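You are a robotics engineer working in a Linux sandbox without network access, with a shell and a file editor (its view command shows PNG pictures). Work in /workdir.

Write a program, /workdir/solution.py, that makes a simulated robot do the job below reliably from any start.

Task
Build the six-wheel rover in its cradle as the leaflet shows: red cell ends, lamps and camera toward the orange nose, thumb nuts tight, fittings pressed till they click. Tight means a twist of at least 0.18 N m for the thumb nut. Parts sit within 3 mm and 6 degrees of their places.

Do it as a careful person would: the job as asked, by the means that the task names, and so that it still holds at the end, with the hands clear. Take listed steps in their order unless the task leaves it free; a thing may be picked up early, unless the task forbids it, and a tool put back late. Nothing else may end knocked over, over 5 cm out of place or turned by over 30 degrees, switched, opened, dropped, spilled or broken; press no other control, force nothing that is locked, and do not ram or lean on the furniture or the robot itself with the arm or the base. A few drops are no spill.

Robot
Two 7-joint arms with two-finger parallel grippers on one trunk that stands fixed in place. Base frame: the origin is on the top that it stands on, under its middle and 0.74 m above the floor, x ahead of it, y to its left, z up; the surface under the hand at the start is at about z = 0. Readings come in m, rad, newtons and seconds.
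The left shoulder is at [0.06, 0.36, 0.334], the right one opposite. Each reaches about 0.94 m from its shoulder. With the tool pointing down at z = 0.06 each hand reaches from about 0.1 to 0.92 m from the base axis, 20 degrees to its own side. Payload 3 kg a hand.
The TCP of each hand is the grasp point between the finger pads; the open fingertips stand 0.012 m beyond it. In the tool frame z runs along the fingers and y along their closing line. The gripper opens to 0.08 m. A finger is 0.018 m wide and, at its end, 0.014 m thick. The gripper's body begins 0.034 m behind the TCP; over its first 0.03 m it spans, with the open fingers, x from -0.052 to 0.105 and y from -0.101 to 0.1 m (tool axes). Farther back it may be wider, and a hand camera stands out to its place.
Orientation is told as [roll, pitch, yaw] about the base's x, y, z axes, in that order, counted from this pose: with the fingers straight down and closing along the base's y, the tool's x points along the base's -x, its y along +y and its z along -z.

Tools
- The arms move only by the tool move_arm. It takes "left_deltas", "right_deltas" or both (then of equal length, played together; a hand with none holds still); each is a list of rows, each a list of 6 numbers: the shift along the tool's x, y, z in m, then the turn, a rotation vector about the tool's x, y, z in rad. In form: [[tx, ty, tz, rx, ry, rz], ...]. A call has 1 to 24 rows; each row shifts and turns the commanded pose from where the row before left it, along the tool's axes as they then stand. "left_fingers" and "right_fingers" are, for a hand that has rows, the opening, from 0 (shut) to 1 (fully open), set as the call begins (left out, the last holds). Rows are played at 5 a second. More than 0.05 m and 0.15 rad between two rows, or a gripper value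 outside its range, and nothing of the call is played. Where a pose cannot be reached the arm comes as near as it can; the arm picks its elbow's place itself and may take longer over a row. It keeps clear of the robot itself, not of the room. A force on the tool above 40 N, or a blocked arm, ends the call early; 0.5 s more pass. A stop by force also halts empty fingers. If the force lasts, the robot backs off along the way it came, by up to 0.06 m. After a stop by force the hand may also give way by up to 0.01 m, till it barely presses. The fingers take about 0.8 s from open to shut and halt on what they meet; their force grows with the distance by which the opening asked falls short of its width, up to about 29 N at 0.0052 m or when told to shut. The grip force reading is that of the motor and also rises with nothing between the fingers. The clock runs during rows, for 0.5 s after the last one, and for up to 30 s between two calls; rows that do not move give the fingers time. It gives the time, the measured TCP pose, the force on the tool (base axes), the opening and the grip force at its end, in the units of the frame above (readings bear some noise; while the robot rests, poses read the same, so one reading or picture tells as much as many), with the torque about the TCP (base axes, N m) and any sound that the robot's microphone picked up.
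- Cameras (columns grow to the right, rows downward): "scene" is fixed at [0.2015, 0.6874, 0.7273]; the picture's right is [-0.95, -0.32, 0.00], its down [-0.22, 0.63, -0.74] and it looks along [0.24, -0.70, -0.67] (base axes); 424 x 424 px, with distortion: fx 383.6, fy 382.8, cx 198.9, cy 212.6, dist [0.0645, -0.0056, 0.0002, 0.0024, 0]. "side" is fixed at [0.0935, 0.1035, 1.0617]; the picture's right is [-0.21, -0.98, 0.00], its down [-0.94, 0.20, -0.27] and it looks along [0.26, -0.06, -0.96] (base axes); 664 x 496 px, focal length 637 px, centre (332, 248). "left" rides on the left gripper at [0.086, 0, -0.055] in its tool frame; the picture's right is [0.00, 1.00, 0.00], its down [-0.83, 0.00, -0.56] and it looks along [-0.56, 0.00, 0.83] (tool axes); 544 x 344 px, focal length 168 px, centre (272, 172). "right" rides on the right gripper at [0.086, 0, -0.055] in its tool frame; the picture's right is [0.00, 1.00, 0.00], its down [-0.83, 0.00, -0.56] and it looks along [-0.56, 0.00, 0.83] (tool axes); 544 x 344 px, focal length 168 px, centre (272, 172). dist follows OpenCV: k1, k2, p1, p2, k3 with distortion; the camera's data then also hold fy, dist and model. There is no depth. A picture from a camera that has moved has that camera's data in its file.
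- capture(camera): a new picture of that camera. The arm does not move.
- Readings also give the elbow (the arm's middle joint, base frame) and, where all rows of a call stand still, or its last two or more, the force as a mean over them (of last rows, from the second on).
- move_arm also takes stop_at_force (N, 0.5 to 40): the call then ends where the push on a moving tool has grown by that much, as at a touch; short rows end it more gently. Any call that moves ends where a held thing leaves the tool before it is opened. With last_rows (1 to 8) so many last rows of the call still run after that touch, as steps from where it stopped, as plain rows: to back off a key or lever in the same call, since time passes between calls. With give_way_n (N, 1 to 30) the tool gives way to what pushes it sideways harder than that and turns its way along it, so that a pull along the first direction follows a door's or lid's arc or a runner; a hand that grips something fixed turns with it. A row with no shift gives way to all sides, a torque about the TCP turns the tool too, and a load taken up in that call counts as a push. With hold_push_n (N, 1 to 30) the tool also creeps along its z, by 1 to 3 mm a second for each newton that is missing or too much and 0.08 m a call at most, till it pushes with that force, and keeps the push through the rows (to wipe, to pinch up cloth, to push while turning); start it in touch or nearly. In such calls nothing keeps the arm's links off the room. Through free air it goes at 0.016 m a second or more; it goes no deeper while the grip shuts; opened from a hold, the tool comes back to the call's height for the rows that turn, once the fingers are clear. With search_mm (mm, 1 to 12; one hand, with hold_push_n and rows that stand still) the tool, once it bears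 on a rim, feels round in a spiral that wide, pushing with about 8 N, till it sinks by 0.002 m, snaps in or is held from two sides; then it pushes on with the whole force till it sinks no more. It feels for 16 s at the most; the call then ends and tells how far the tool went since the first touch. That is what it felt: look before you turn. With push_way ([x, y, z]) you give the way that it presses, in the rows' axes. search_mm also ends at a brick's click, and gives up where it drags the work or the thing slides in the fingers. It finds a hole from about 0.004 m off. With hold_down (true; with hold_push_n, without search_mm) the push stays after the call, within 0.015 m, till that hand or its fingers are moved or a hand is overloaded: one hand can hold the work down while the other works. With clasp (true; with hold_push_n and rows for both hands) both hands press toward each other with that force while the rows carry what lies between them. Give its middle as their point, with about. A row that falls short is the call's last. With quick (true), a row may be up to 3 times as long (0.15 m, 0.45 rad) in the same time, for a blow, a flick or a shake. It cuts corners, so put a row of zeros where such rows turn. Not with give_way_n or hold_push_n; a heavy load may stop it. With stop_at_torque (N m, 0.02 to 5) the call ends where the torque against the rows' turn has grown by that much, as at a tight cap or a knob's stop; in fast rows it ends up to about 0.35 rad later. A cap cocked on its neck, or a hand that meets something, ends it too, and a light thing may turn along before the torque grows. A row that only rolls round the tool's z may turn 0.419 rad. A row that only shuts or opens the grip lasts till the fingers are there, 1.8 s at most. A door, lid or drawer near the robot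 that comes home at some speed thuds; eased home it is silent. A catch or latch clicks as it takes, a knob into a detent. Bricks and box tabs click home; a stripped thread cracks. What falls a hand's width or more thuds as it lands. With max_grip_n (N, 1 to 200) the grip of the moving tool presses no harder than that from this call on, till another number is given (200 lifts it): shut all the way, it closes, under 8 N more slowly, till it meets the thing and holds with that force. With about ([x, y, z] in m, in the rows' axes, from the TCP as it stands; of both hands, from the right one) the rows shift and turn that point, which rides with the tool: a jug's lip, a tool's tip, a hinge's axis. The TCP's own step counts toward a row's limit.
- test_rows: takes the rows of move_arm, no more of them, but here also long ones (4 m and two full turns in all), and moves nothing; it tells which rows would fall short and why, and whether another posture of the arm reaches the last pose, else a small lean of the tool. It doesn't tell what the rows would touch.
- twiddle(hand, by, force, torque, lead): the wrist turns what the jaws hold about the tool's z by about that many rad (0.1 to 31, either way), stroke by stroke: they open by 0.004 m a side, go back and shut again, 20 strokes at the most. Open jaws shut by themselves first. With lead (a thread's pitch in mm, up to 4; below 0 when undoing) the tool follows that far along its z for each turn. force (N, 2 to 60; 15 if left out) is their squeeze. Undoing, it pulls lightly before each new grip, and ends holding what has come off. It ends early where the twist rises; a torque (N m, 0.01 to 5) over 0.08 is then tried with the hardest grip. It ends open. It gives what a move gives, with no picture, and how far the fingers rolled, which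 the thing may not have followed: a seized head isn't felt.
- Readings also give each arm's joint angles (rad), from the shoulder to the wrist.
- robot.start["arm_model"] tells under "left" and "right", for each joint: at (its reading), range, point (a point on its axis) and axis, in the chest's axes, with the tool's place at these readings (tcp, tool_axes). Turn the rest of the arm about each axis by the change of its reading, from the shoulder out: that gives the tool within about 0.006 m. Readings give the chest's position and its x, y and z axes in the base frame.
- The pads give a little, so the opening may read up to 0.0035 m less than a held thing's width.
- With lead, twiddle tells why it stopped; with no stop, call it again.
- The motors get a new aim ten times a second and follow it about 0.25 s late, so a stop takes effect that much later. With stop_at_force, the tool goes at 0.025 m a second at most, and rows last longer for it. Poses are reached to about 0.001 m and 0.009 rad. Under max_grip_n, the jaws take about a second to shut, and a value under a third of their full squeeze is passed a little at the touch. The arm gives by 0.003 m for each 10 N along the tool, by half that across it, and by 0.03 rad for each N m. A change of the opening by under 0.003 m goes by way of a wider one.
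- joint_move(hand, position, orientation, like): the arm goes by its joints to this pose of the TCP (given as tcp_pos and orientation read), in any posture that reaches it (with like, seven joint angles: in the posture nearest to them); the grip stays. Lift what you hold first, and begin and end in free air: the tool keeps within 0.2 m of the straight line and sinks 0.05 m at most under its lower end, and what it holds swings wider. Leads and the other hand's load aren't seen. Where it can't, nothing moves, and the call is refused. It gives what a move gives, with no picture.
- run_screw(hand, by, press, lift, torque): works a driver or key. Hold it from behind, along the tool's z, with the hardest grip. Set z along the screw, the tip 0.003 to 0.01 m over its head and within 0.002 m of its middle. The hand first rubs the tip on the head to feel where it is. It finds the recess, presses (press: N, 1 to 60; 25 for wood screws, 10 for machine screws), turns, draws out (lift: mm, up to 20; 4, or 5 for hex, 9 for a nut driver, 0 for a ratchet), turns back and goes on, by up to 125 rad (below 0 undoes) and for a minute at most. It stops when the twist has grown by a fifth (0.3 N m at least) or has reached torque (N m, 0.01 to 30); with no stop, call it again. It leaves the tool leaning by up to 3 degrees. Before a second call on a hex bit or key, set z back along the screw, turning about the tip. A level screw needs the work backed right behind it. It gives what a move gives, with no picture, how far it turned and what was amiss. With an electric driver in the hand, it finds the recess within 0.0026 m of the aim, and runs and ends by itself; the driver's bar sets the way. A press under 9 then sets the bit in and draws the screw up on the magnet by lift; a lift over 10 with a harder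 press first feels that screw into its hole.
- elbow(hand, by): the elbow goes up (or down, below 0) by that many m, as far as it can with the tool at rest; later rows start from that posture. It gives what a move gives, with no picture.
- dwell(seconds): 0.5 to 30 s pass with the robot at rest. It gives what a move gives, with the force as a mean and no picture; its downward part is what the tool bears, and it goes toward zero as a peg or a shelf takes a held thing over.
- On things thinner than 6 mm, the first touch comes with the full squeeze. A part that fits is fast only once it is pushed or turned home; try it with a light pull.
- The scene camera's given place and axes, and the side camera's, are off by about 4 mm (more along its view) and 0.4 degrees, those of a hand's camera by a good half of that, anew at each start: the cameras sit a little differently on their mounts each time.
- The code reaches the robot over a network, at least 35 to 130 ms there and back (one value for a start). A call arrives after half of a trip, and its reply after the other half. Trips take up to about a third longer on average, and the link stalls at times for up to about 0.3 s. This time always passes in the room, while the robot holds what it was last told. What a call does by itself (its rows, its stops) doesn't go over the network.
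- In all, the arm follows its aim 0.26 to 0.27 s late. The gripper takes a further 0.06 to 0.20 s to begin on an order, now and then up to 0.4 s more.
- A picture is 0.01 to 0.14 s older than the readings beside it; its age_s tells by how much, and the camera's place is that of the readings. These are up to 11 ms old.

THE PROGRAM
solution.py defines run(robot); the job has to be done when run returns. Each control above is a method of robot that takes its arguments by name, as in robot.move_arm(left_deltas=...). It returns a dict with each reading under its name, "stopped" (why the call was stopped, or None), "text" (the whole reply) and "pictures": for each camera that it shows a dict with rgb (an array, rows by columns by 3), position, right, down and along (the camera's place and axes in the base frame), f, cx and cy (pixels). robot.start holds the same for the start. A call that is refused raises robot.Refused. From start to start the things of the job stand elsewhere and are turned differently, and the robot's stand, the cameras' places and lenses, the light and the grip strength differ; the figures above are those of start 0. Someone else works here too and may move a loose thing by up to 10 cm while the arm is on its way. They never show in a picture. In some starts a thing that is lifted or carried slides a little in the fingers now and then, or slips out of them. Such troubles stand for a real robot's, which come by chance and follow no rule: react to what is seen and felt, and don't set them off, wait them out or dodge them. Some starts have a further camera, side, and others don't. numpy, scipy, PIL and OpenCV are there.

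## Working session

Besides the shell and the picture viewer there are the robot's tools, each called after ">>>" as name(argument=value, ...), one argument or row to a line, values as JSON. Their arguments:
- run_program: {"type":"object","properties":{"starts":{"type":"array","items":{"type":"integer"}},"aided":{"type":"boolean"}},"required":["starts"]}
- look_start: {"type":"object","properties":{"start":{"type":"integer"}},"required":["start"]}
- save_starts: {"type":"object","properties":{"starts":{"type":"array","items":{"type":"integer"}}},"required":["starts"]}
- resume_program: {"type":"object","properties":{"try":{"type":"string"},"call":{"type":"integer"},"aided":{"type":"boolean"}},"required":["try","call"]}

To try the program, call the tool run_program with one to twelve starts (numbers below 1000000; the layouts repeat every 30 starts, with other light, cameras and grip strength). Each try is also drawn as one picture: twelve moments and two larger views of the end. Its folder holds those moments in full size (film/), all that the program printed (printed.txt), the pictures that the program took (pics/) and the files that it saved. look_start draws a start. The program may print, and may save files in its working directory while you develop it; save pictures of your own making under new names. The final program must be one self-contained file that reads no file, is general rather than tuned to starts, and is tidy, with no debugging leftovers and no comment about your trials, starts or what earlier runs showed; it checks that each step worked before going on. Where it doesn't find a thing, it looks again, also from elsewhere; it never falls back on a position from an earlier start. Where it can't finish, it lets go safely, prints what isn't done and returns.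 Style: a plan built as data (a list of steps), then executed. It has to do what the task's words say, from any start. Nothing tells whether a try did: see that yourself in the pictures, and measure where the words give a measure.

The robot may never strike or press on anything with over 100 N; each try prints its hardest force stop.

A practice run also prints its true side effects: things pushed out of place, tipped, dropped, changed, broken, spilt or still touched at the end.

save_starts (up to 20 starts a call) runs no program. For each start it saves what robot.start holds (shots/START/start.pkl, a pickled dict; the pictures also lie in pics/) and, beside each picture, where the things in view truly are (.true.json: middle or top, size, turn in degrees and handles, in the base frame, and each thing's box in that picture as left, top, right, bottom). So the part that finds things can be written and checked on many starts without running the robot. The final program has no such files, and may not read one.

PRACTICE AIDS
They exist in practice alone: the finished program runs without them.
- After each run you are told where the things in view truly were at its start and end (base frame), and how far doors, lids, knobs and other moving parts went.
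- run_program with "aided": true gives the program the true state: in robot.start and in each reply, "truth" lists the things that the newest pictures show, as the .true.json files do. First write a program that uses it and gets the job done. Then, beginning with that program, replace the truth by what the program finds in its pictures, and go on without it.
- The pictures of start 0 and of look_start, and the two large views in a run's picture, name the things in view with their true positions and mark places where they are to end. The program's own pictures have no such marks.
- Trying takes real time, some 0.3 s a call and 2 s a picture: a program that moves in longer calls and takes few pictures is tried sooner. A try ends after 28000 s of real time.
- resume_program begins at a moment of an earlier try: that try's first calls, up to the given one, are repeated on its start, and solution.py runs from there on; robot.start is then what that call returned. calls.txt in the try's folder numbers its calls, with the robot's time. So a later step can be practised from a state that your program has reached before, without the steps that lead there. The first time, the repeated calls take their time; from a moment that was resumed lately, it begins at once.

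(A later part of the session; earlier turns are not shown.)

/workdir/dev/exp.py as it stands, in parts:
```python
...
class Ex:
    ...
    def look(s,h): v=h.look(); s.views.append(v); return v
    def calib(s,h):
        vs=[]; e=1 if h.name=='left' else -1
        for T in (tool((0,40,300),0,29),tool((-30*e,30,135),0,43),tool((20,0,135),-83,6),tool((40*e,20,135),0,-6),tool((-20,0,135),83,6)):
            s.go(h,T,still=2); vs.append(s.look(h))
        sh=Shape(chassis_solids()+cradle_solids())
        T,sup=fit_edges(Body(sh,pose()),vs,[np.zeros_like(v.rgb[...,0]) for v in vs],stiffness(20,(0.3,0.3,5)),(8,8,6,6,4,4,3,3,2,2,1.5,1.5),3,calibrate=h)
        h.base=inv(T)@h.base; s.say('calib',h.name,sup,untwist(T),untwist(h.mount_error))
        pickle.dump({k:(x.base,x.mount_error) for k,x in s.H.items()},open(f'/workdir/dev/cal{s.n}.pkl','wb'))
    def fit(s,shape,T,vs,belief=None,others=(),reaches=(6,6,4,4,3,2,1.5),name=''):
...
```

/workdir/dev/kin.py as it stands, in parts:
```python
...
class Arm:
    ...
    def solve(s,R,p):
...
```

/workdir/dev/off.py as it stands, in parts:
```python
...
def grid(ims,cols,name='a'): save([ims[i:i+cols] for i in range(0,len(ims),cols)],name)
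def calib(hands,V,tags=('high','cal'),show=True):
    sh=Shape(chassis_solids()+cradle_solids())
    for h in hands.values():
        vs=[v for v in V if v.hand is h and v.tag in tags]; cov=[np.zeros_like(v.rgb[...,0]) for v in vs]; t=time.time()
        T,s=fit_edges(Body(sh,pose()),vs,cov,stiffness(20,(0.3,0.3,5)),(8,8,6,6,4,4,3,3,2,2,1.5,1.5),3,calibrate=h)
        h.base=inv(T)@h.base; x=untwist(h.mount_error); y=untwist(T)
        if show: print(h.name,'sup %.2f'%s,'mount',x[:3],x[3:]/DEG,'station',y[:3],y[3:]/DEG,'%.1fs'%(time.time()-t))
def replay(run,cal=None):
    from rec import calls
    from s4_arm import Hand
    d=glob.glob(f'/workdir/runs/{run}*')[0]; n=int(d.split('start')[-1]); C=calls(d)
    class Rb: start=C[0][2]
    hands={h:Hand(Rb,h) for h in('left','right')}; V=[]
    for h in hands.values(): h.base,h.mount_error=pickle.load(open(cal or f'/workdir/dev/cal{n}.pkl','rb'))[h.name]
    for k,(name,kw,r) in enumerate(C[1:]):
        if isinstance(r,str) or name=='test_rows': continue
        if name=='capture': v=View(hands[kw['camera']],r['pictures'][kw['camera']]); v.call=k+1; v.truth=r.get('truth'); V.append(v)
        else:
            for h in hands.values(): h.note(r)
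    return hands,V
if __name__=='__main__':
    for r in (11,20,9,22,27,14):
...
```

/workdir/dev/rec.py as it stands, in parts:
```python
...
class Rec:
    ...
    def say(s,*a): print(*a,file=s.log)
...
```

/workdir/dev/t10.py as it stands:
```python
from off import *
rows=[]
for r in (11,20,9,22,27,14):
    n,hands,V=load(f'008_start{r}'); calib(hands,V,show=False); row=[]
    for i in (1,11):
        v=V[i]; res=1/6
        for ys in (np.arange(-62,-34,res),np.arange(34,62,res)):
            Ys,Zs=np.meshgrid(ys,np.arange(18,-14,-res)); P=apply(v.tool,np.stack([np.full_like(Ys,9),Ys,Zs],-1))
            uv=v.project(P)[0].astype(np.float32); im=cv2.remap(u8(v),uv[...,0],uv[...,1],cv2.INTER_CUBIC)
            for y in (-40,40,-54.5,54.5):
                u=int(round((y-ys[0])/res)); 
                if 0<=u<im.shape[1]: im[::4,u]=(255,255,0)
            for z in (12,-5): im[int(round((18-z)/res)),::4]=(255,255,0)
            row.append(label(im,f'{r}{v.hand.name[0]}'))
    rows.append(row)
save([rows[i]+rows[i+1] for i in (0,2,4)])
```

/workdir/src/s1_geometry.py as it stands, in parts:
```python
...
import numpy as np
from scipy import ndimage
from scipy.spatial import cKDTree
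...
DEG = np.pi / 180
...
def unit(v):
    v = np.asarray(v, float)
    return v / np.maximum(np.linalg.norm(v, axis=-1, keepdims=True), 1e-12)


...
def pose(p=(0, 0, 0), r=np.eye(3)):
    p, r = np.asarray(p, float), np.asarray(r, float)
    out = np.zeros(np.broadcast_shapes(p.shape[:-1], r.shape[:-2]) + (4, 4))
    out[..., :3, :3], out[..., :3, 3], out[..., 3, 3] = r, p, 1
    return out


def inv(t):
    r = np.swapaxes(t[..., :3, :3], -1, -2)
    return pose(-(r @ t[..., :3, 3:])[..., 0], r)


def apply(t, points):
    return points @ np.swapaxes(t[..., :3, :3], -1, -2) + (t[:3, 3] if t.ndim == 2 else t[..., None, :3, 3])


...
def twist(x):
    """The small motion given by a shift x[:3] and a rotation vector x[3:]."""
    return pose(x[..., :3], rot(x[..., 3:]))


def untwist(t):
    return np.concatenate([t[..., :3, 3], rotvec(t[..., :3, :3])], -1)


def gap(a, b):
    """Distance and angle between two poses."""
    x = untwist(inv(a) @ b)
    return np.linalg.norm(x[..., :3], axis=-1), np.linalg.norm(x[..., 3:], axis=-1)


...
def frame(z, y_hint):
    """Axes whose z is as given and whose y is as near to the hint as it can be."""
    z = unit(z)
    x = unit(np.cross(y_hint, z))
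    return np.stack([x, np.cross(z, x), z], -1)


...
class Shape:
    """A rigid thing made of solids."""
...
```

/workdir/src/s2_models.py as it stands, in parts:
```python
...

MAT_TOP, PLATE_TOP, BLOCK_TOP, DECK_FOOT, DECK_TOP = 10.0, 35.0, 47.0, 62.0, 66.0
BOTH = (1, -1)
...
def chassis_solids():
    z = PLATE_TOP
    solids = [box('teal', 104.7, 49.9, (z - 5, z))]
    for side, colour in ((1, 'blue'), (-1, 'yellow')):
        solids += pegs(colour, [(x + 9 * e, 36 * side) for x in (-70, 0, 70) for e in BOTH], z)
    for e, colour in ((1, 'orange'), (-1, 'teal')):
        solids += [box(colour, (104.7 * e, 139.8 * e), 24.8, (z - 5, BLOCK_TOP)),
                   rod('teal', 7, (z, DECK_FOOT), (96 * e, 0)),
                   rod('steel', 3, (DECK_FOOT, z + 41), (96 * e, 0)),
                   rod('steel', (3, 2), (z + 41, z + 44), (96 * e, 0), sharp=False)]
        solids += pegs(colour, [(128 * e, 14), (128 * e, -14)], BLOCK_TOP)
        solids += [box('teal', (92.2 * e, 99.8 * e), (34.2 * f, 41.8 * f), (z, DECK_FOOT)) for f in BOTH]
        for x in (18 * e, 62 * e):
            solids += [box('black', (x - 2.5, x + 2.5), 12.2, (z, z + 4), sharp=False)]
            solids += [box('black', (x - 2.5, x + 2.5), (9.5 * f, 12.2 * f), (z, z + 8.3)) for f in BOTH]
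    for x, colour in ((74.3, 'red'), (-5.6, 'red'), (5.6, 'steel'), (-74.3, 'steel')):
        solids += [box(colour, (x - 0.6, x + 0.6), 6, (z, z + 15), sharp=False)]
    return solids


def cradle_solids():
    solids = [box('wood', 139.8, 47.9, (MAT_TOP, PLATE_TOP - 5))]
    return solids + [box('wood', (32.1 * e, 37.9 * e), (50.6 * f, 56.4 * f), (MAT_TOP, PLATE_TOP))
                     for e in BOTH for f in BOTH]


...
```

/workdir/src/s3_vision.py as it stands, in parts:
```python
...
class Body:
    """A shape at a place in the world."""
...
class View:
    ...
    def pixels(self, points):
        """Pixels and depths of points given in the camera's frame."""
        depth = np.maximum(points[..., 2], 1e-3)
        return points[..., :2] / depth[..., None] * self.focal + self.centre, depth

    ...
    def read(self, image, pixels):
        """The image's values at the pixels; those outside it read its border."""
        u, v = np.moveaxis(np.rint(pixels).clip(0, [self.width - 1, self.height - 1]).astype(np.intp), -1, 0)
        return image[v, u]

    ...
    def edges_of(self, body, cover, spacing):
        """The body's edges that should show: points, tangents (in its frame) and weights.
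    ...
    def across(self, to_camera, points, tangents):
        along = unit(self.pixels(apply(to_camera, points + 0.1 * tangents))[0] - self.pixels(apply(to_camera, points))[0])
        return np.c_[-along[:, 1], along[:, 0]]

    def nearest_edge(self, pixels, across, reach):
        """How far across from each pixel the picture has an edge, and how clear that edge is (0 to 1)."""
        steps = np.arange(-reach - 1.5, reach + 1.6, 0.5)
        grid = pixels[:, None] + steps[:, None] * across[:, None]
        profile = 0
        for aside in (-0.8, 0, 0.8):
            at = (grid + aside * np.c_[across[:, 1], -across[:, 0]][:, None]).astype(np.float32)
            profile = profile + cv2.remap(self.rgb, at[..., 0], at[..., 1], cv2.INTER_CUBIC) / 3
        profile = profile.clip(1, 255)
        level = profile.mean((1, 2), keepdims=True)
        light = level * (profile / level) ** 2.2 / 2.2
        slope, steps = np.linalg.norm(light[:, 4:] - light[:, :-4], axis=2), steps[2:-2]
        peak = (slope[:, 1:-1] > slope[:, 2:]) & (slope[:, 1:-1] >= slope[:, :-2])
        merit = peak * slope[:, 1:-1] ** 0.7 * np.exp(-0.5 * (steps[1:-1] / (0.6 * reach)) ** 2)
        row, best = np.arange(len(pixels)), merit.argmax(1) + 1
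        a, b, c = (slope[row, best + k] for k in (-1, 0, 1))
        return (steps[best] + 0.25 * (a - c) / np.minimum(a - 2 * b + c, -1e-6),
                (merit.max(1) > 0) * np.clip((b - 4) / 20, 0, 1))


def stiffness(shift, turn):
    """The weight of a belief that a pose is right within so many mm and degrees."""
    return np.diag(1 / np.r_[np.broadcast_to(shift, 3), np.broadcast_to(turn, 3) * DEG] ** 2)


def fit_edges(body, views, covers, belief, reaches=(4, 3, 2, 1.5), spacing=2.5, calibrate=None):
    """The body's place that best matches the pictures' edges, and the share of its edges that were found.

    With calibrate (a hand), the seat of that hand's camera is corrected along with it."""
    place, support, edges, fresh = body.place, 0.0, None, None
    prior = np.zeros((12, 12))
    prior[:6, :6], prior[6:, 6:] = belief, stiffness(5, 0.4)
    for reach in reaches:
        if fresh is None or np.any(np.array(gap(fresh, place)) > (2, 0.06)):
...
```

View /workdir/v/a.png

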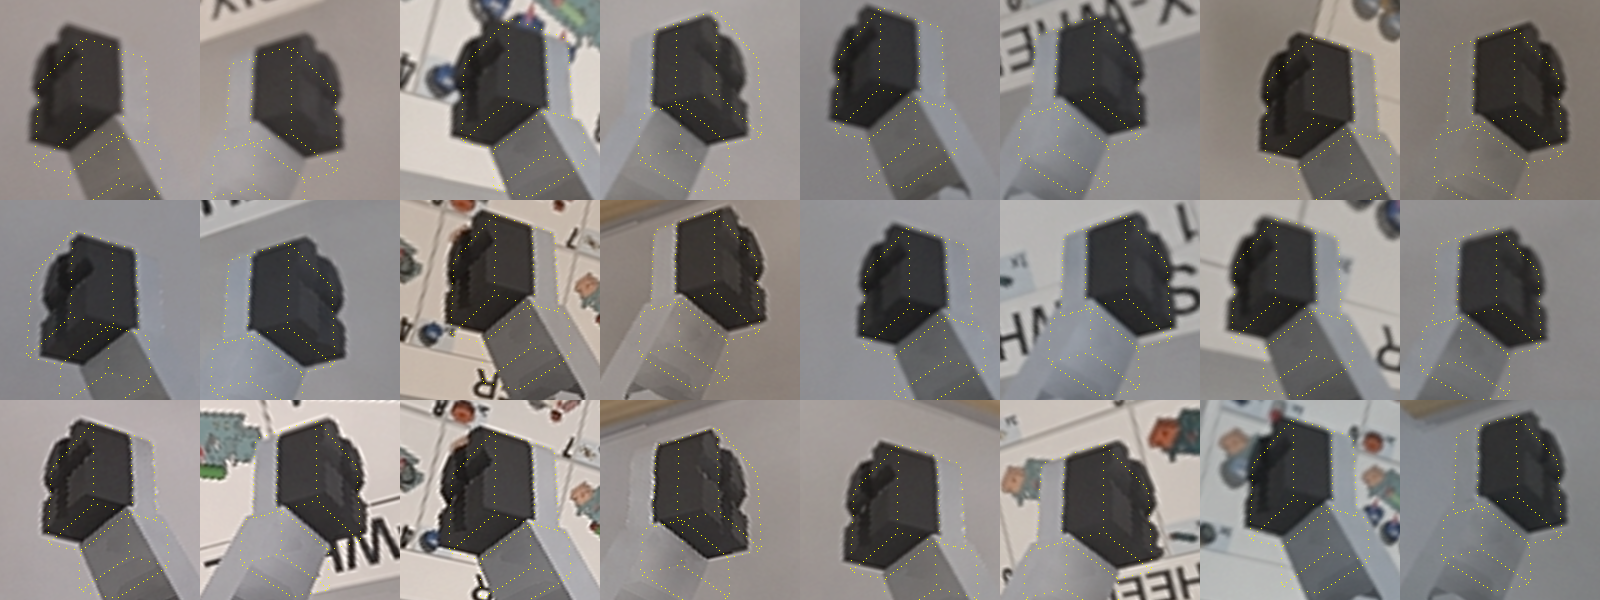

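```bash
cd /workdir; python3 - <<'E'
s=open('src/s3_vision.py').read()
a=s.index('def fit_edges')
s=s[:a]+'''def robust_step(rows, prior, drift, reach):
    """The correction that fits most of the measured edges, and the share of them that it fits."""
    jacobian, (miss, clear, weights) = rows[:, :-3], rows[:, -3:].T
    step = np.zeros(len(prior))
    for width in (0.8, 0.6, 0.4, 0.3, 0.3):
        w = clear * weights / (1 + ((miss - jacobian @ step) / (width * reach)) ** 2) ** 2
        step = np.linalg.solve(jacobian.T @ (jacobian * w[:, None]) + prior, jacobian.T @ (w * miss) - prior @ drift)
    return step, np.average((np.abs(miss - jacobian @ step) < 0.7) * np.minimum(1, 4 * clear), weights=weights)


def fit_edges(body, views, covers, belief, reaches=(4, 3, 2, 1.5), spacing=2.0):
    """The body's place that best matches the pictures' edges, and the share of its edges that were found."""
    place, support, edges, drawn_at = body.place, 0.0, None, None
    for reach in reaches:
        if drawn_at is None or np.any(np.array(gap(drawn_at, place)) > (2, 0.06)):
            edges, drawn_at = [v.edges_of(Body(body.shape, place), c, spacing) for v, c in zip(views, covers)], place
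        rows = [v.edge_rows(inv(v.camera) @ place, e, reach)[:, 6:] for v, e in zip(views, edges) if len(e[0])]
        if not rows:
            break
        step, support = robust_step(np.concatenate(rows), belief, untwist(inv(body.place) @ place), reach)
        place = place @ twist(step)
    return place, support


def finger_edges():
    """The edges of the white strips on the open fingers, in the tool frame."""
    lines = [((8.7, e * a, b), (8.7, e * c, d)) for e in BOTH
             for a, b, c, d in ((48.65, -4, 48.65, 10), (53.5, -4, 53.5, 10), (43, 11.3, 52.5, 11.3))]
    points = np.concatenate([np.linspace(p, q, 10) for p, q in lines])
    return points, np.repeat([unit(np.subtract(q, p)) for p, q in lines], 10, 0), np.full(len(points), 4.0)


def calibrate(hand, views, shape):
    """Corrects the seat of the hand's camera, and the hand's idea of the world, from pictures of the shape
    that stands at the world's origin.  Returns the share of edges that were found."""
    prior = linalg.block_diag(stiffness(5, 0.4), stiffness(20, (0.05, 0.05, 5)))
    for k, reach in enumerate((8, 8, 6, 6, 4, 4, 3, 3, 2, 2, 1.5, 1.5)):
        if k % 4 == 0:
            edges = [v.edges_of(Body(shape, pose()), np.zeros(v.free.shape), 3) for v in views]
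        rows = [v.edge_rows(inv(v.camera), e, reach) for v, e in zip(views, edges) if len(e[0])]
        if reach <= 4:
            rows += [v.edge_rows(inv(v.camera) @ v.tool, finger_edges(), reach) * np.repeat([1, 0, 1], (6, 6, 3)) for v in views]
        lean = np.r_[np.zeros(3), np.cross(hand.base[:3, 2], Z)]
        step, support = robust_step(np.concatenate(rows), prior, np.r_[untwist(hand.mount_error), lean], reach)
        hand.mount_error, hand.base = hand.mount_error @ twist(step[:6]), inv(twist(step[6:])) @ hand.base
    return support
'''
s=s.replace('''    def nearest_edge(''','''    def edge_rows(self, to_camera, edges, reach):
        """For each edge point: how it moves with the camera's seat (6) and with the thing (6), how far off
        the picture's edge lies, how clear that is, and its weight."""
        points, tangents, weights = edges
        seen = apply(to_camera, points)
        (pixels, depth), across = self.pixels(seen), self.across(to_camera, points, tangents)
        slope = np.c_[across, -(across * seen[:, :2]).sum(1) / depth] * (self.focal / depth)[:, None]
        own = slope @ to_camera[:3, :3]
        miss, clear = self.nearest_edge(pixels, across, reach)
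        return np.c_[-slope, np.cross(slope, seen), own, np.cross(points, own), miss, clear, weights]

    def nearest_edge(''')
open('src/s3_vision.py','w').write(s)
s=open('src/s1_geometry.py').read().replace('from scipy import ndimage','from scipy import linalg, ndimage'); open('src/s1_geometry.py','w').write(s)
s=open('src/s2_models.py').read().replace('10.0, 35.0, 47.0, 62.0, 66.0','10.0, 36.0, 48.0, 63.0, 67.0').replace("(z - 5, z))]","(z - 5.5, z))]").replace('(z - 5, BLOCK_TOP)','(z - 5.5, BLOCK_TOP)').replace('PLATE_TOP - 5))','PLATE_TOP - 5.5))'); open('src/s2_models.py','w').write(s)
s=open('dev/off.py').read()
a=s.index('def calib'); b=s.index('def replay')
s=s[:a]+'''def calib(hands,V,tags=('high','cal'),show=True):
    sh=Shape(chassis_solids()+cradle_solids())
    for h in hands.values():
        vs=[v for v in V if v.hand is h and v.tag in tags]; t=time.time(); b=h.base
        s=calibrate(h,vs,sh); x=untwist(h.mount_error); y=untwist(b@inv(h.base))
        if show: print(h.name,'sup %.2f'%s,'mount',x[:3],x[3:]/DEG,'station',y[:3],y[3:]/DEG,'%.1fs'%(time.time()-t))
'''+s[b:]
s=s[:s.index("if __name__")]
open('dev/off.py','w').write(s)
s=open('dev/exp.py').read()
a=s.index("        T,sup=fit_edges(Body(sh"); b=s.index("        pickle.dump({k")
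s=s[:a]+"        s.say('calib',h.name,calibrate(h,vs,sh),untwist(h.mount_error))\n"+s[b:]
open('dev/exp.py','w').write(s)
E
cd dev; sed -i 's/calib(hands,V,show=False); row/calib(hands,V); row/' t10.py; export OMP_NUM_THREADS=1 OPENBLAS_NUM_THREADS=1; python3 t10.py
cat > t12.py <<'E'
from off import *
hands,V=replay('010'); sh=Shape(chassis_solids()+cradle_solids())
for h,i in (('right',0),('left',17)):
    print(untwist(hands[h].mount_error),hands[h].base[:3,3]); print(calibrate(hands[h],V[i:i+5],sh),untwist(hands[h].mount_error),hands[h].base[:3,3],hands[h].base[:3,2]*1000)
pickle.dump({k:(x.base,x.mount_error) for k,x in hands.items()},open('cal11.pkl','wb'))
E
python3 t12.py
```

```text
left sup 0.68 mount [-1.49  3.89  1.33] [ 0.62 -0.08 -0.14] station [ 0.37 -0.5  -3.22] [-0.    0.01  0.05] 0.6s
right sup 0.78 mount [-0.07 -0.96  3.78] [0.3  0.17 0.21] station [-0.09 -0.72 -3.06] [-0.01 -0.01 -0.12] 0.6s
left sup 0.76 mount [-1.15 -1.74 -1.43] [-0.31  0.15  0.05] station [ 0.25  0.97 -3.69] [-0.   -0.01  0.13] 0.5s
right sup 0.72 mount [ 2.98  0.64 -1.79] [-0.23 -0.3  -0.05] station [ 0.95  0.03 -3.68] [-0.   -0.04  0.09] 0.5s
left sup 0.74 mount [-4.57 -1.99  3.2 ] [0.08 0.2  0.23] station [-1.01  0.33 -3.44] [0.   0.01 0.04] 0.5s
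right sup 0.79 mount [-1.   -1.67  0.67] [-0.27  0.28 -0.13] station [-0.44  0.89 -4.15] [ 0.    0.   -0.06] 0.5s
left sup 0.71 mount [ 0.27 -1.67  1.37] [-0.14  0.09 -0.61] station [ 0.59  1.02 -3.59] [ 0.   -0.03  0.32] 0.5s
right sup 0.77 mount [ 1.1  -0.9   3.34] [ 0.11 -0.19 -0.43] station [ 1.08  0.15 -3.37] [-0.   -0.03  0.28] 0.5s
left sup 0.73 mount [-4.23  1.14  1.3 ] [ 0.13  0.77 -0.07] station [-1.18 -0.55 -2.87] [-0.01  0.01  0.36] 0.5s
right sup 0.74 mount [-1.04 -0.38 -4.33] [-0.01  0.22  0.37] station [-1.5   0.19 -3.23] [-0.01  0.01 -0.38] 0.5s
left sup 0.72 mount [-1.55  0.68 -0.85] [-0.05 -0.    0.07] station [-1.19  0.14 -3.27] [-0.    0.03 -0.14] 0.5s
right sup 0.78 mount [-0.59 -1.03  3.69] [ 0.11 -0.26  0.15] station [-0.71  0.41 -3.95] [-0.01  0.03 -0.18] 0.5s
[-0.37 -1.73  2.78  0.    0.    0.  ] [  50.51 -349.04    1.43]
0.7218731235601763 [-0.12  0.33  3.87  0.01  0.    0.  ] [  50.93 -349.18    3.03] [   0.15   -0.14 1000.  ]
[-2.02  2.91 -1.01  0.    0.   -0.  ] [  49.42 -349.42    0.8 ]
0.6667658246000324 [-1.82  4.24  1.88  0.01  0.   -0.  ] [  49.29 -349.61    3.75] [  -0.11   -0.04 1000.  ]
```

```bash
cd /workdir; ls -la . src dev tools; wc -l src/*.py dev/*.py; cat src/s1_geometry.py
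```

```text
.:
total 48
drwxr-xr-x 11 agent agent 4096 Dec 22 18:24 .
drwxr-xr-x 22 root  root  4096 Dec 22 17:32 ..
drwx------  3 agent agent 4096 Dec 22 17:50 .config
drwxr-xr-x  3 agent agent 4096 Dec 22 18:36 dev
drwxr-xr-x  2 agent agent 4096 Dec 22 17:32 pics
drwxr-xr-x 16 agent agent 4096 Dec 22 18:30 runs
drwxr-xr-x 32 agent agent 4096 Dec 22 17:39 shots
-rw-r--r--  1 agent agent 2067 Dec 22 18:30 solution.py
drwxr-xr-x  3 agent agent 4096 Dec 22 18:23 src
drwxr-xr-x  3 agent agent 4096 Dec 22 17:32 start0
drwxr-xr-x  2 agent agent 4096 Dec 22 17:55 tools
drwxr-xr-x  2 agent agent 4096 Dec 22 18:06 v

dev:
total 112
drwxr-xr-x  3 agent agent 4096 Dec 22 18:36 .
drwxr-xr-x 11 agent agent 4096 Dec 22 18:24 ..
drwxr-xr-x  2 agent agent 4096 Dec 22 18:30 __pycache__
-rw-r--r--  1 agent agent 1892 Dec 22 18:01 ba.py
-rw-r--r--  1 agent agent 1979 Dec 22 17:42 base.py
-rw-r--r--  1 agent agent  849 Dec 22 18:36 cal11.pkl
-rw-r--r--  1 agent agent 1877 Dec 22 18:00 chassis.pkl
-rw-r--r--  1 agent agent 5585 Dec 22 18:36 exp.py
-rw-r--r--  1 agent agent 2324 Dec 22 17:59 fit_chassis.py
-rw-r--r--  1 agent agent 3604 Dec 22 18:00 fit_parts.py
-rw-r--r--  1 agent agent 2260 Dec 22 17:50 kin.py
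-rw-r--r--  1 agent agent 6780 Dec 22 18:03 mfit.py
-rw-r--r--  1 agent agent 4406 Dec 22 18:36 off.py
-rw-r--r--  1 agent agent 1983 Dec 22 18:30 rec.py
-rw-r--r--  1 agent agent  787 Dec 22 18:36 t10.py
-rw-r--r--  1 agent agent 1676 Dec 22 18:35 t11.py
-rw-r--r--  1 agent agent  386 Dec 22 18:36 t12.py
-rw-r--r--  1 agent agent  924 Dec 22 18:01 t2.py
-rw-r--r--  1 agent agent  856 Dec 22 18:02 t3.py
-rw-r--r--  1 agent agent 1111 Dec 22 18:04 t4.py
-rw-r--r--  1 agent agent 1253 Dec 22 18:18 t5.py
-rw-r--r--  1 agent agent 1804 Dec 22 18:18 t6.py
-rw-r--r--  1 agent agent 1023 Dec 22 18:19 t7.py
-rw-r--r--  1 agent agent  257 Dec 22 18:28 t8.py
-rw-r--r--  1 agent agent 2581 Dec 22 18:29 t9.py

src:
total 52
drwxr-xr-x  3 agent agent  4096 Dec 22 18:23 .
drwxr-xr-x 11 agent agent  4096 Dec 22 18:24 ..
drwxr-xr-x  2 agent agent  4096 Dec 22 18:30 __pycache__
-rw-r--r--  1 agent agent 10599 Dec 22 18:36 s1_geometry.py
-rw-r--r--  1 agent agent  5919 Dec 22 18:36 s2_models.py
-rw-r--r--  1 agent agent 10769 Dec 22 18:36 s3_vision.py
-rw-r--r--  1 agent agent  6678 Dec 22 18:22 s4_arm.py

tools:
total 40
drwxr-xr-x  2 agent agent 4096 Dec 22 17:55 .
drwxr-xr-x 11 agent agent 4096 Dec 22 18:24 ..
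-rw-r--r--  1 agent agent 1946 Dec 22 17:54 crop.py
-rw-r--r--  1 agent agent  795 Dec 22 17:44 leaf.py
-rw-r--r--  1 agent agent  599 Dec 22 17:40 list.py
-rw-r--r--  1 agent agent 1102 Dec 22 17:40 ortho.py
-rw-r--r--  1 agent agent  428 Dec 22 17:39 sheet.py
-rw-r--r--  1 agent agent  884 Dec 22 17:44 show.py
-rw-r--r--  1 agent agent  718 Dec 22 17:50 t1.py
-rw-r--r--  1 agent agent 1857 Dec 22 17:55 tri.py
  241 src/s1_geometry.py
  130 src/s2_models.py
  193 src/s3_vision.py
  128 src/s4_arm.py
   38 dev/ba.py
   35 dev/base.py
   78 dev/exp.py
   32 dev/fit_chassis.py
   51 dev/fit_parts.py
   42 dev/kin.py
  111 dev/mfit.py
   71 dev/off.py
   29 dev/rec.py
   16 dev/t10.py
   23 dev/t11.py
    5 dev/t12.py
   15 dev/t2.py
   13 dev/t3.py
   20 dev/t4.py
   17 dev/t5.py
   23 dev/t6.py
   19 dev/t7.py
    4 dev/t8.py
   29 dev/t9.py
 1363 total
import itertools
from dataclasses import dataclass, field

import cv2
import numpy as np
from scipy import linalg, ndimage
from scipy.spatial import cKDTree
from scipy.spatial.transform import Rotation

# ======================================================================================
# Geometry.  Lengths are in mm, angles in rad, poses are 4 x 4 matrices.
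# ======================================================================================

X, Y, Z = np.eye(3)
DEG = np.pi / 180
TOOL_DOWN = np.diag([-1.0, 1.0, -1.0])


def unit(v):
    v = np.asarray(v, float)
    return v / np.maximum(np.linalg.norm(v, axis=-1, keepdims=True), 1e-12)


def rot(rotvec):
    return Rotation.from_rotvec(rotvec).as_matrix()


def rotvec(matrix):
    return Rotation.from_matrix(matrix).as_rotvec()


def pose(p=(0, 0, 0), r=np.eye(3)):
    p, r = np.asarray(p, float), np.asarray(r, float)
    out = np.zeros(np.broadcast_shapes(p.shape[:-1], r.shape[:-2]) + (4, 4))
    out[..., :3, :3], out[..., :3, 3], out[..., 3, 3] = r, p, 1
    return out


def inv(t):
    r = np.swapaxes(t[..., :3, :3], -1, -2)
    return pose(-(r @ t[..., :3, 3:])[..., 0], r)


def apply(t, points):
    return points @ np.swapaxes(t[..., :3, :3], -1, -2) + (t[:3, 3] if t.ndim == 2 else t[..., None, :3, 3])


def shifted(t, by):
    return pose(by) @ t


def twist(x):
    """The small motion given by a shift x[:3] and a rotation vector x[3:]."""
    return pose(x[..., :3], rot(x[..., 3:]))


def untwist(t):
    return np.concatenate([t[..., :3, 3], rotvec(t[..., :3, :3])], -1)


def gap(a, b):
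    """Distance and angle between two poses."""
    x = untwist(inv(a) @ b)
    return np.linalg.norm(x[..., :3], axis=-1), np.linalg.norm(x[..., 3:], axis=-1)


def between(a, b, fractions):
    """Poses on the straight way from a to b."""
    f = np.asarray(fractions, float)[:, None]
    turn = rotvec(a[:3, :3].T @ b[:3, :3])
    return pose(a[:3, 3] + f * (b[:3, 3] - a[:3, 3]), a[:3, :3] @ rot(f * turn))


def frame(z, y_hint):
    """Axes whose z is as given and whose y is as near to the hint as it can be."""
    z = unit(z)
    x = unit(np.cross(y_hint, z))
    return np.stack([x, np.cross(z, x), z], -1)


def sphere_points(n):
    k = np.arange(n) + 0.5
    z, a = 1 - 2 * k / n, k * np.pi * (3 - 5 ** 0.5)
    return np.stack([np.sqrt(1 - z * z) * np.cos(a), np.sqrt(1 - z * z) * np.sin(a), z], -1)


def ring(angles):
    return np.stack([np.cos(angles), np.sin(angles), np.zeros_like(angles)], -1)


@dataclass
class Solid:
    """A box (size: half edges) or a cone about its z (size: lower radius, upper radius, half length)."""
    colour: str
    place: np.ndarray
    size: np.ndarray
    is_round: bool = False
    sharp: bool = True      # its outline is exact enough to measure by

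    def planes(self):
        a, b, h = self.size
        if self.is_round:
            n = ring(np.arange(16) * np.pi / 8) + Z * (a - b) / (2 * h)
            d = np.r_[h, h, (a + b) / 2 / np.linalg.norm(n, axis=1)]
            n = np.r_[[Z, -Z], unit(n)]
        else:
            n, d = np.tile([Z, -Z, X, -X, Y, -Y], (3, 1)), np.tile([h, h, a, a, b, b], 3)
        n = n @ self.place[:3, :3].T
        return n, d + n @ self.place[:3, 3]

    def outline(self, eye, step):
        """Points and tangents on its edges, and on the contour seen from eye."""
        a, b, h = self.size
        lines, points, tangents = [], [], []
        if self.is_round:
            for r, z in ((a, -h), (b, h)):
                angles = np.linspace(0, 2 * np.pi, max(8, round(2 * np.pi * r / step)), endpoint=False)
                points.append(r * ring(angles) + z * Z)
                tangents.append(ring(angles + np.pi / 2))
            e = apply(inv(self.place), eye)
            cos = ((a + b) / 2 + (b - a) / (2 * h) * e[2]) / max(np.hypot(e[0], e[1]), 1e-6)
            for u in ring(np.arctan2(e[1], e[0]) + np.array([-1, 1]) * np.arccos(np.clip(cos, -1, 1))):
                lines.append((a * u - h * Z, b * u + h * Z))
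        else:
            corners = np.array(list(itertools.product((-a, a), (-b, b), (-h, h))))
            lines = [(corners[i], corners[i | bit]) for i in range(8) for bit in (1, 2, 4) if not i & bit]
        for p, q in lines:
            length = np.linalg.norm(q - p)
            n = int(np.clip(round(length / step), length > 1.3, 40))
            points.append(p + (np.arange(n)[:, None] + 0.5) / max(n, 1) * (q - p))
            tangents.append(np.tile(unit(q - p), (n, 1)))
        return apply(self.place, np.concatenate(points)), np.concatenate(tangents) @ self.place[:3, :3].T

    def surface(self, step):
        """Points on its faces with their normals and areas."""
        a, b, h = self.size
        out = []

        def cells(half):
            n = max(1, round(2 * half / step))
            return (np.arange(n) + 0.5) / n * 2 * half - half

        if self.is_round:
            slant = np.hypot(h, (a - b) / 2)
            for f in cells(slant) / slant:
                r = (a + b) / 2 + (b - a) / 2 * f
                n = max(6, round(2 * np.pi * r / step))
                u = ring(np.arange(n) * 2 * np.pi / n + 7 * f)
                out.append((r * u + f * h * Z, unit(u + Z * (a - b) / (2 * h)),
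                            np.full(n, 4 * np.pi * r * slant / n / len(cells(slant)))))
            for r, side in ((a, -1), (b, 1)):
                n = max(1, round(np.pi * r * r / step ** 2))
                k = np.arange(n)
                disc = ring(k * 2.39996) * (r * np.sqrt((k + 0.5 * (n > 1)) / n))[:, None]
                out.append((disc + side * h * Z, np.tile(side * Z, (n, 1)), np.full(n, np.pi * r * r / n)))
        else:
            for axis, side in itertools.product(range(3), (-1, 1)):
                spans = [[side * s] if i == axis else cells(s) for i, s in enumerate(self.size)]
                grid = np.array(list(itertools.product(*spans)))
                area = 4 * np.prod(self.size) / self.size[axis] / len(grid)
                out.append((grid, np.tile(side * np.eye(3)[axis], (len(grid), 1)), np.full(len(grid), area)))
        p, n, area = (np.concatenate(column) for column in zip(*out))
        return apply(self.place, p), n @ self.place[:3, :3].T, area


def box(colour, xs, ys, zs, sharp=True):
    """A box between the given bounds; a single number stands for minus to plus that much."""
    bounds = np.array([np.sort(b) if np.ndim(b) else (-b, b) for b in (xs, ys, zs)], float)
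    return Solid(colour, pose(bounds.mean(1)), np.diff(bounds)[:, 0] / 2, False, sharp)


def rod(colour, radius, span, at=(0, 0), axis=2, sharp=True):
    """A cylinder, or with two radii a cone, along an axis; at gives its two other coordinates."""
    axes = np.roll(np.eye(3), 2 - axis, axis=1)
    size = np.r_[np.broadcast_to(radius, 2), (span[1] - span[0]) / 2]
    return Solid(colour, pose(np.insert(np.array(at, float), axis, np.mean(span)), axes), size, True, sharp)


def moved(solids, t):
    return [Solid(s.colour, t @ s.place, s.size, s.is_round, s.sharp) for s in solids]


class Shape:
    """A rigid thing made of solids."""

    def __init__(self, solids):
        self.solids = solids
        self.normals, self.offsets = (np.array(c, np.float32) for c in zip(*(s.planes() for s in solids)))
        self.centres = np.array([s.place[:3, 3] for s in solids])
        self.radii = np.array([np.hypot(max(s.size[:2]), s.size[2]) * 1.03 if s.is_round
                               else np.linalg.norm(s.size) for s in solids])
        signs = np.array(list(itertools.product((-1, 1), repeat=3)))
        halves = [np.r_[[max(s.size[:2]) * 1.03] * 2, s.size[2]] if s.is_round else s.size for s in solids]
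        self.corners = np.array([apply(s.place, signs * half) for s, half in zip(solids, halves)])
        self.cache = {}

    def cast(self, origins, rays):
        """First hit of each unit ray: its distance (inf if none), the solid (-1) and the normal there."""
        origins = np.broadcast_to(origins, rays.shape)
        along = rays @ self.centres.T - (origins * rays).sum(1)[:, None]
        apart = ((origins ** 2).sum(1)[:, None] - 2 * origins @ self.centres.T + (self.centres ** 2).sum(1))
        ray, solid = np.nonzero((apart - along ** 2 < self.radii ** 2) & (along > -self.radii))
        normals = self.normals[solid]
        slope = np.einsum('nkj,nj->nk', normals, rays[ray].astype(np.float32))
        room = self.offsets[solid] - np.einsum('nkj,nj->nk', normals, origins[ray].astype(np.float32))
        t = room / np.where(np.abs(slope) < 1e-7, np.float32(1e-7), slope)
        entering = slope <= -1e-7
        entries = np.where(entering, t, -np.inf)
        face, entry = entries.argmax(1), entries.max(1)
        hit = np.nonzero((entry > 0) & (entry < np.where(entering, np.inf, t).min(1)))[0]
        hit = hit[np.argsort(-entry[hit])]
        depth, index, normal = np.full(len(rays), np.inf), np.full(len(rays), -1), np.zeros(rays.shape)
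        depth[ray[hit]], index[ray[hit]], normal[ray[hit]] = entry[hit], solid[hit], normals[hit, face[hit]]
        return depth, index, normal

    def depth_inside(self, points):
        """How deep each point lies in the shape; below 0 outside."""
        return np.max([(d - points @ n.T).min(1) for n, d in zip(self.normals, self.offsets)], 0)

    def outline(self, eye, step):
        parts = [(*s.outline(eye, step), i) for i, s in enumerate(self.solids) if s.sharp]
        return (np.concatenate([p for p, _, _ in parts]), np.concatenate([t for _, t, _ in parts]),
                np.concatenate([np.full(len(p), i) for p, _, i in parts]))

    def surface(self, step):
        """Outer surface samples: points, normals, areas and the solids they lie on."""
        if ('surface', step) not in self.cache:
            parts = [s.surface(step) for s in self.solids]
            owner = np.concatenate([np.full(len(p[0]), i) for i, p in enumerate(parts)])
            p, n, area = (np.concatenate(column) for column in zip(*parts))
            outer = self.depth_inside(p + 0.05 * n) < 0
            self.cache['surface', step] = p[outer], n[outer], area[outer], owner[outer]
        return self.cache['surface', step]

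    def cloud(self, step):
        """Points that cover its faces and edges, for keeping clear of it."""
        if ('cloud', step) not in self.cache:
            edges = np.concatenate([s.outline(1e3 * X, step)[0] for s in self.solids])
            points = np.r_[edges[self.depth_inside(edges) < 0.2], self.surface(step * 1.5)[0]]
            self.cache['cloud', step] = points
        return self.cache['cloud', step]
```

```bash
cd /workdir; cat src/s2_models.py
```

```text
from s1_geometry import *  # SECTION

# ======================================================================================
# What the things look like.  The world frame is the cradle's: origin on the table under
# the middle of the chassis, x toward the nose, z up.  A part's own frame has its origin
# in the middle of its foot and, once the part is built in, its x toward the nose.
# ======================================================================================

MAT_TOP, PLATE_TOP, BLOCK_TOP, DECK_FOOT, DECK_TOP = 10.0, 36.0, 48.0, 63.0, 67.0
BOTH = (1, -1)


def pegs(colour, spots, z):
    return [s for at in spots for s in (rod(colour, 2.45, (z, z + 7), at), rod(colour, (2.45, 1.5), (z + 7, z + 9), at))]


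def holes(spots, z=0.0, radius=3.0):
    return [rod('black', radius, (z - 0.05, z + 0.05), at) for at in spots]


def chassis_solids():
    z = PLATE_TOP
    solids = [box('teal', 104.7, 49.9, (z - 5.5, z))]
    for side, colour in ((1, 'blue'), (-1, 'yellow')):
        solids += pegs(colour, [(x + 9 * e, 36 * side) for x in (-70, 0, 70) for e in BOTH], z)
    for e, colour in ((1, 'orange'), (-1, 'teal')):
        solids += [box(colour, (104.7 * e, 139.8 * e), 24.8, (z - 5.5, BLOCK_TOP)),
                   rod('teal', 7, (z, DECK_FOOT), (96 * e, 0)),
                   rod('steel', 3, (DECK_FOOT, z + 41), (96 * e, 0)),
                   rod('steel', (3, 2), (z + 41, z + 44), (96 * e, 0), sharp=False)]
        solids += pegs(colour, [(128 * e, 14), (128 * e, -14)], BLOCK_TOP)
        solids += [box('teal', (92.2 * e, 99.8 * e), (34.2 * f, 41.8 * f), (z, DECK_FOOT)) for f in BOTH]
        for x in (18 * e, 62 * e):
            solids += [box('black', (x - 2.5, x + 2.5), 12.2, (z, z + 4), sharp=False)]
            solids += [box('black', (x - 2.5, x + 2.5), (9.5 * f, 12.2 * f), (z, z + 8.3)) for f in BOTH]
    for x, colour in ((74.3, 'red'), (-5.6, 'red'), (5.6, 'steel'), (-74.3, 'steel')):
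        solids += [box(colour, (x - 0.6, x + 0.6), 6, (z, z + 15), sharp=False)]
    return solids


def cradle_solids():
    solids = [box('wood', 139.8, 47.9, (MAT_TOP, PLATE_TOP - 5.5))]
    return solids + [box('wood', (32.1 * e, 37.9 * e), (50.6 * f, 56.4 * f), (MAT_TOP, PLATE_TOP))
                     for e in BOTH for f in BOTH]


def ground_solids():
    return [box('table', 645, (-500, 450), (-30, 0), sharp=False),
            box('mat', 379.5, (-124.6, 189), (0, MAT_TOP), sharp=False)]


def furniture_solids():
    """The rails and pins on the mat, the leaflet behind it, the bin and the cloth at its ends."""
    solids = [box('wood', (175.2 * e, 374.8 * e), (-37.8, -12.2), (MAT_TOP, 26.5)) for e in BOTH]
    solids += moved([box('paper', 210, (0, 297), (-3, 0))], pose((0, 208.8, 7.6), rot(60 * DEG * X)))
    solids += [box('bin', (-642, -402), (-115, 195), (0, 91), sharp=False)]
    return solids


def wheel_solids(colour):
    return [box(colour, 16.8, 12.8, (0, 23.8)), box('white', 9, 7.1, (23.8, 23.9)),
            rod('black', 28.4, (17, 35), (0, 11.3), 1), rod('mint', 17.8, (35, 36.3), (0, 11.3), 1),
            rod('black', 4, (12.8, 17), (0, 11.3), 1, sharp=False)] + holes([(9, 0), (-9, 0)])


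def cell_solids():
    return [rod('green', 9, (-32, 20), (0, 9), 0), rod('red', 8.9, (20, 32), (0, 9), 0)]


def bumper_solids():
    return [box('black', 8.8, 27.8, (0, 15.8)), box('red', 6, 25, (15.8, 16))]


def lamp_solids():
    return ([box('cream', 8.85, 27.85, (0, 17.7))] + holes([(0, 14), (0, -14)])
            + [s for y in (-17, 0, 17) for s in (rod('steel', 3.5, (8.85, 11.2), (y, 9.7), 0, sharp=False),
                                                 rod('yellow', 4.7, (11.2, 12.9), (y, 9.7), 0))])


def deck_solids():
    return ([box('cream', 112, 47, (0, 4)), box('orange', 29.6, 11.7, (4, 25.7)),
             rod('cream', 14.4, (4, 11.2), (60, -27)), rod('cream', 12.2, (11.2, 11.25), (60, -27))]
            + holes([(96, 0), (-96, 0)], 4, 3.4) + pegs('orange', [(14, 0), (-14, 0)], 25.7)
            + pegs('cream', [(56, 28), (68, 28), (-63.5, 27), (-64, -30)], 4))


def nut_solids():
    return [rod('orange', 12.1, (0, 12))] + holes([(0, 0)], 12) + holes([(0, 0)])


def canister_solids():
    return [rod('steel', 11.6, (0, 26)), rod('red', 12.3, (26, 32.5))]


def panel_solids():
    return [box('black', 22.7, 11.5, (0, 10.5)), box('white', 37.6, 27.7, (10.5, 17.5)), box('navy', 35, 25.2, (17.5, 17.6))]


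def mast_solids():
    return ([box('cream', 11.9, 8.9, (0, 11)), box('cream', 5.7, 5.7, (11, 78)), box('cream', 10.9, 7.9, (78, 81))]
            + pegs('cream', [(6, 0), (-6, 0)], 81) + holes([(6, 0), (-6, 0)]))


def whip_solids():
    return [rod('black', 9, (0, 17.5)), rod('black', 2, (17.5, 70)), rod('red', 3.4, (70, 77), sharp=False)]


def dish_solids():
    return [rod('white', 9.8, (0, 20)), rod('white', 4.5, (20, 25), sharp=False),
            rod('white', (9, 21), (25, 33), sharp=False), rod('white', 21.2, (33, 35.3)),
            rod('white', 1.5, (35.3, 43), sharp=False), rod('white', 3, (43, 45), sharp=False)] + holes([(0, 0)])


def camera_solids():
    return ([box('teal', 11.9, 20.9, (0, 21.6))] + holes([(6, 0), (-6, 0)])
            + [s for f in BOTH for s in (rod('cream', 7.2, (11.9, 16), (10.5 * f, 12), 0),
                                         rod('black', 4.8, (16, 16.1), (10.5 * f, 12), 0))])


def finger_solids(opening):
    """Both fingers in the tool frame."""
    h = opening / 2
    return [box('hand', half, (h * e, (h + thick) * e), zs) for e in BOTH
            for half, thick, zs in ((9, 14.5, (-5, 12)), (9.5, 21, (-16, -5)), (10.5, 26.5, (-36, -16)))]


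def palm_solids():
    """The gripper's body with the camera, in the tool frame."""
    return [box('hand', 21, 101, (-50, -34)), box('hand', 32, 103, (-110, -50)), box('hand', (-52, -30), 17, (-90, -42)),
            box('hand', (68, 105), 18, (-78, -38)), box('hand', (30, 90), 15, (-110, -58))]
```

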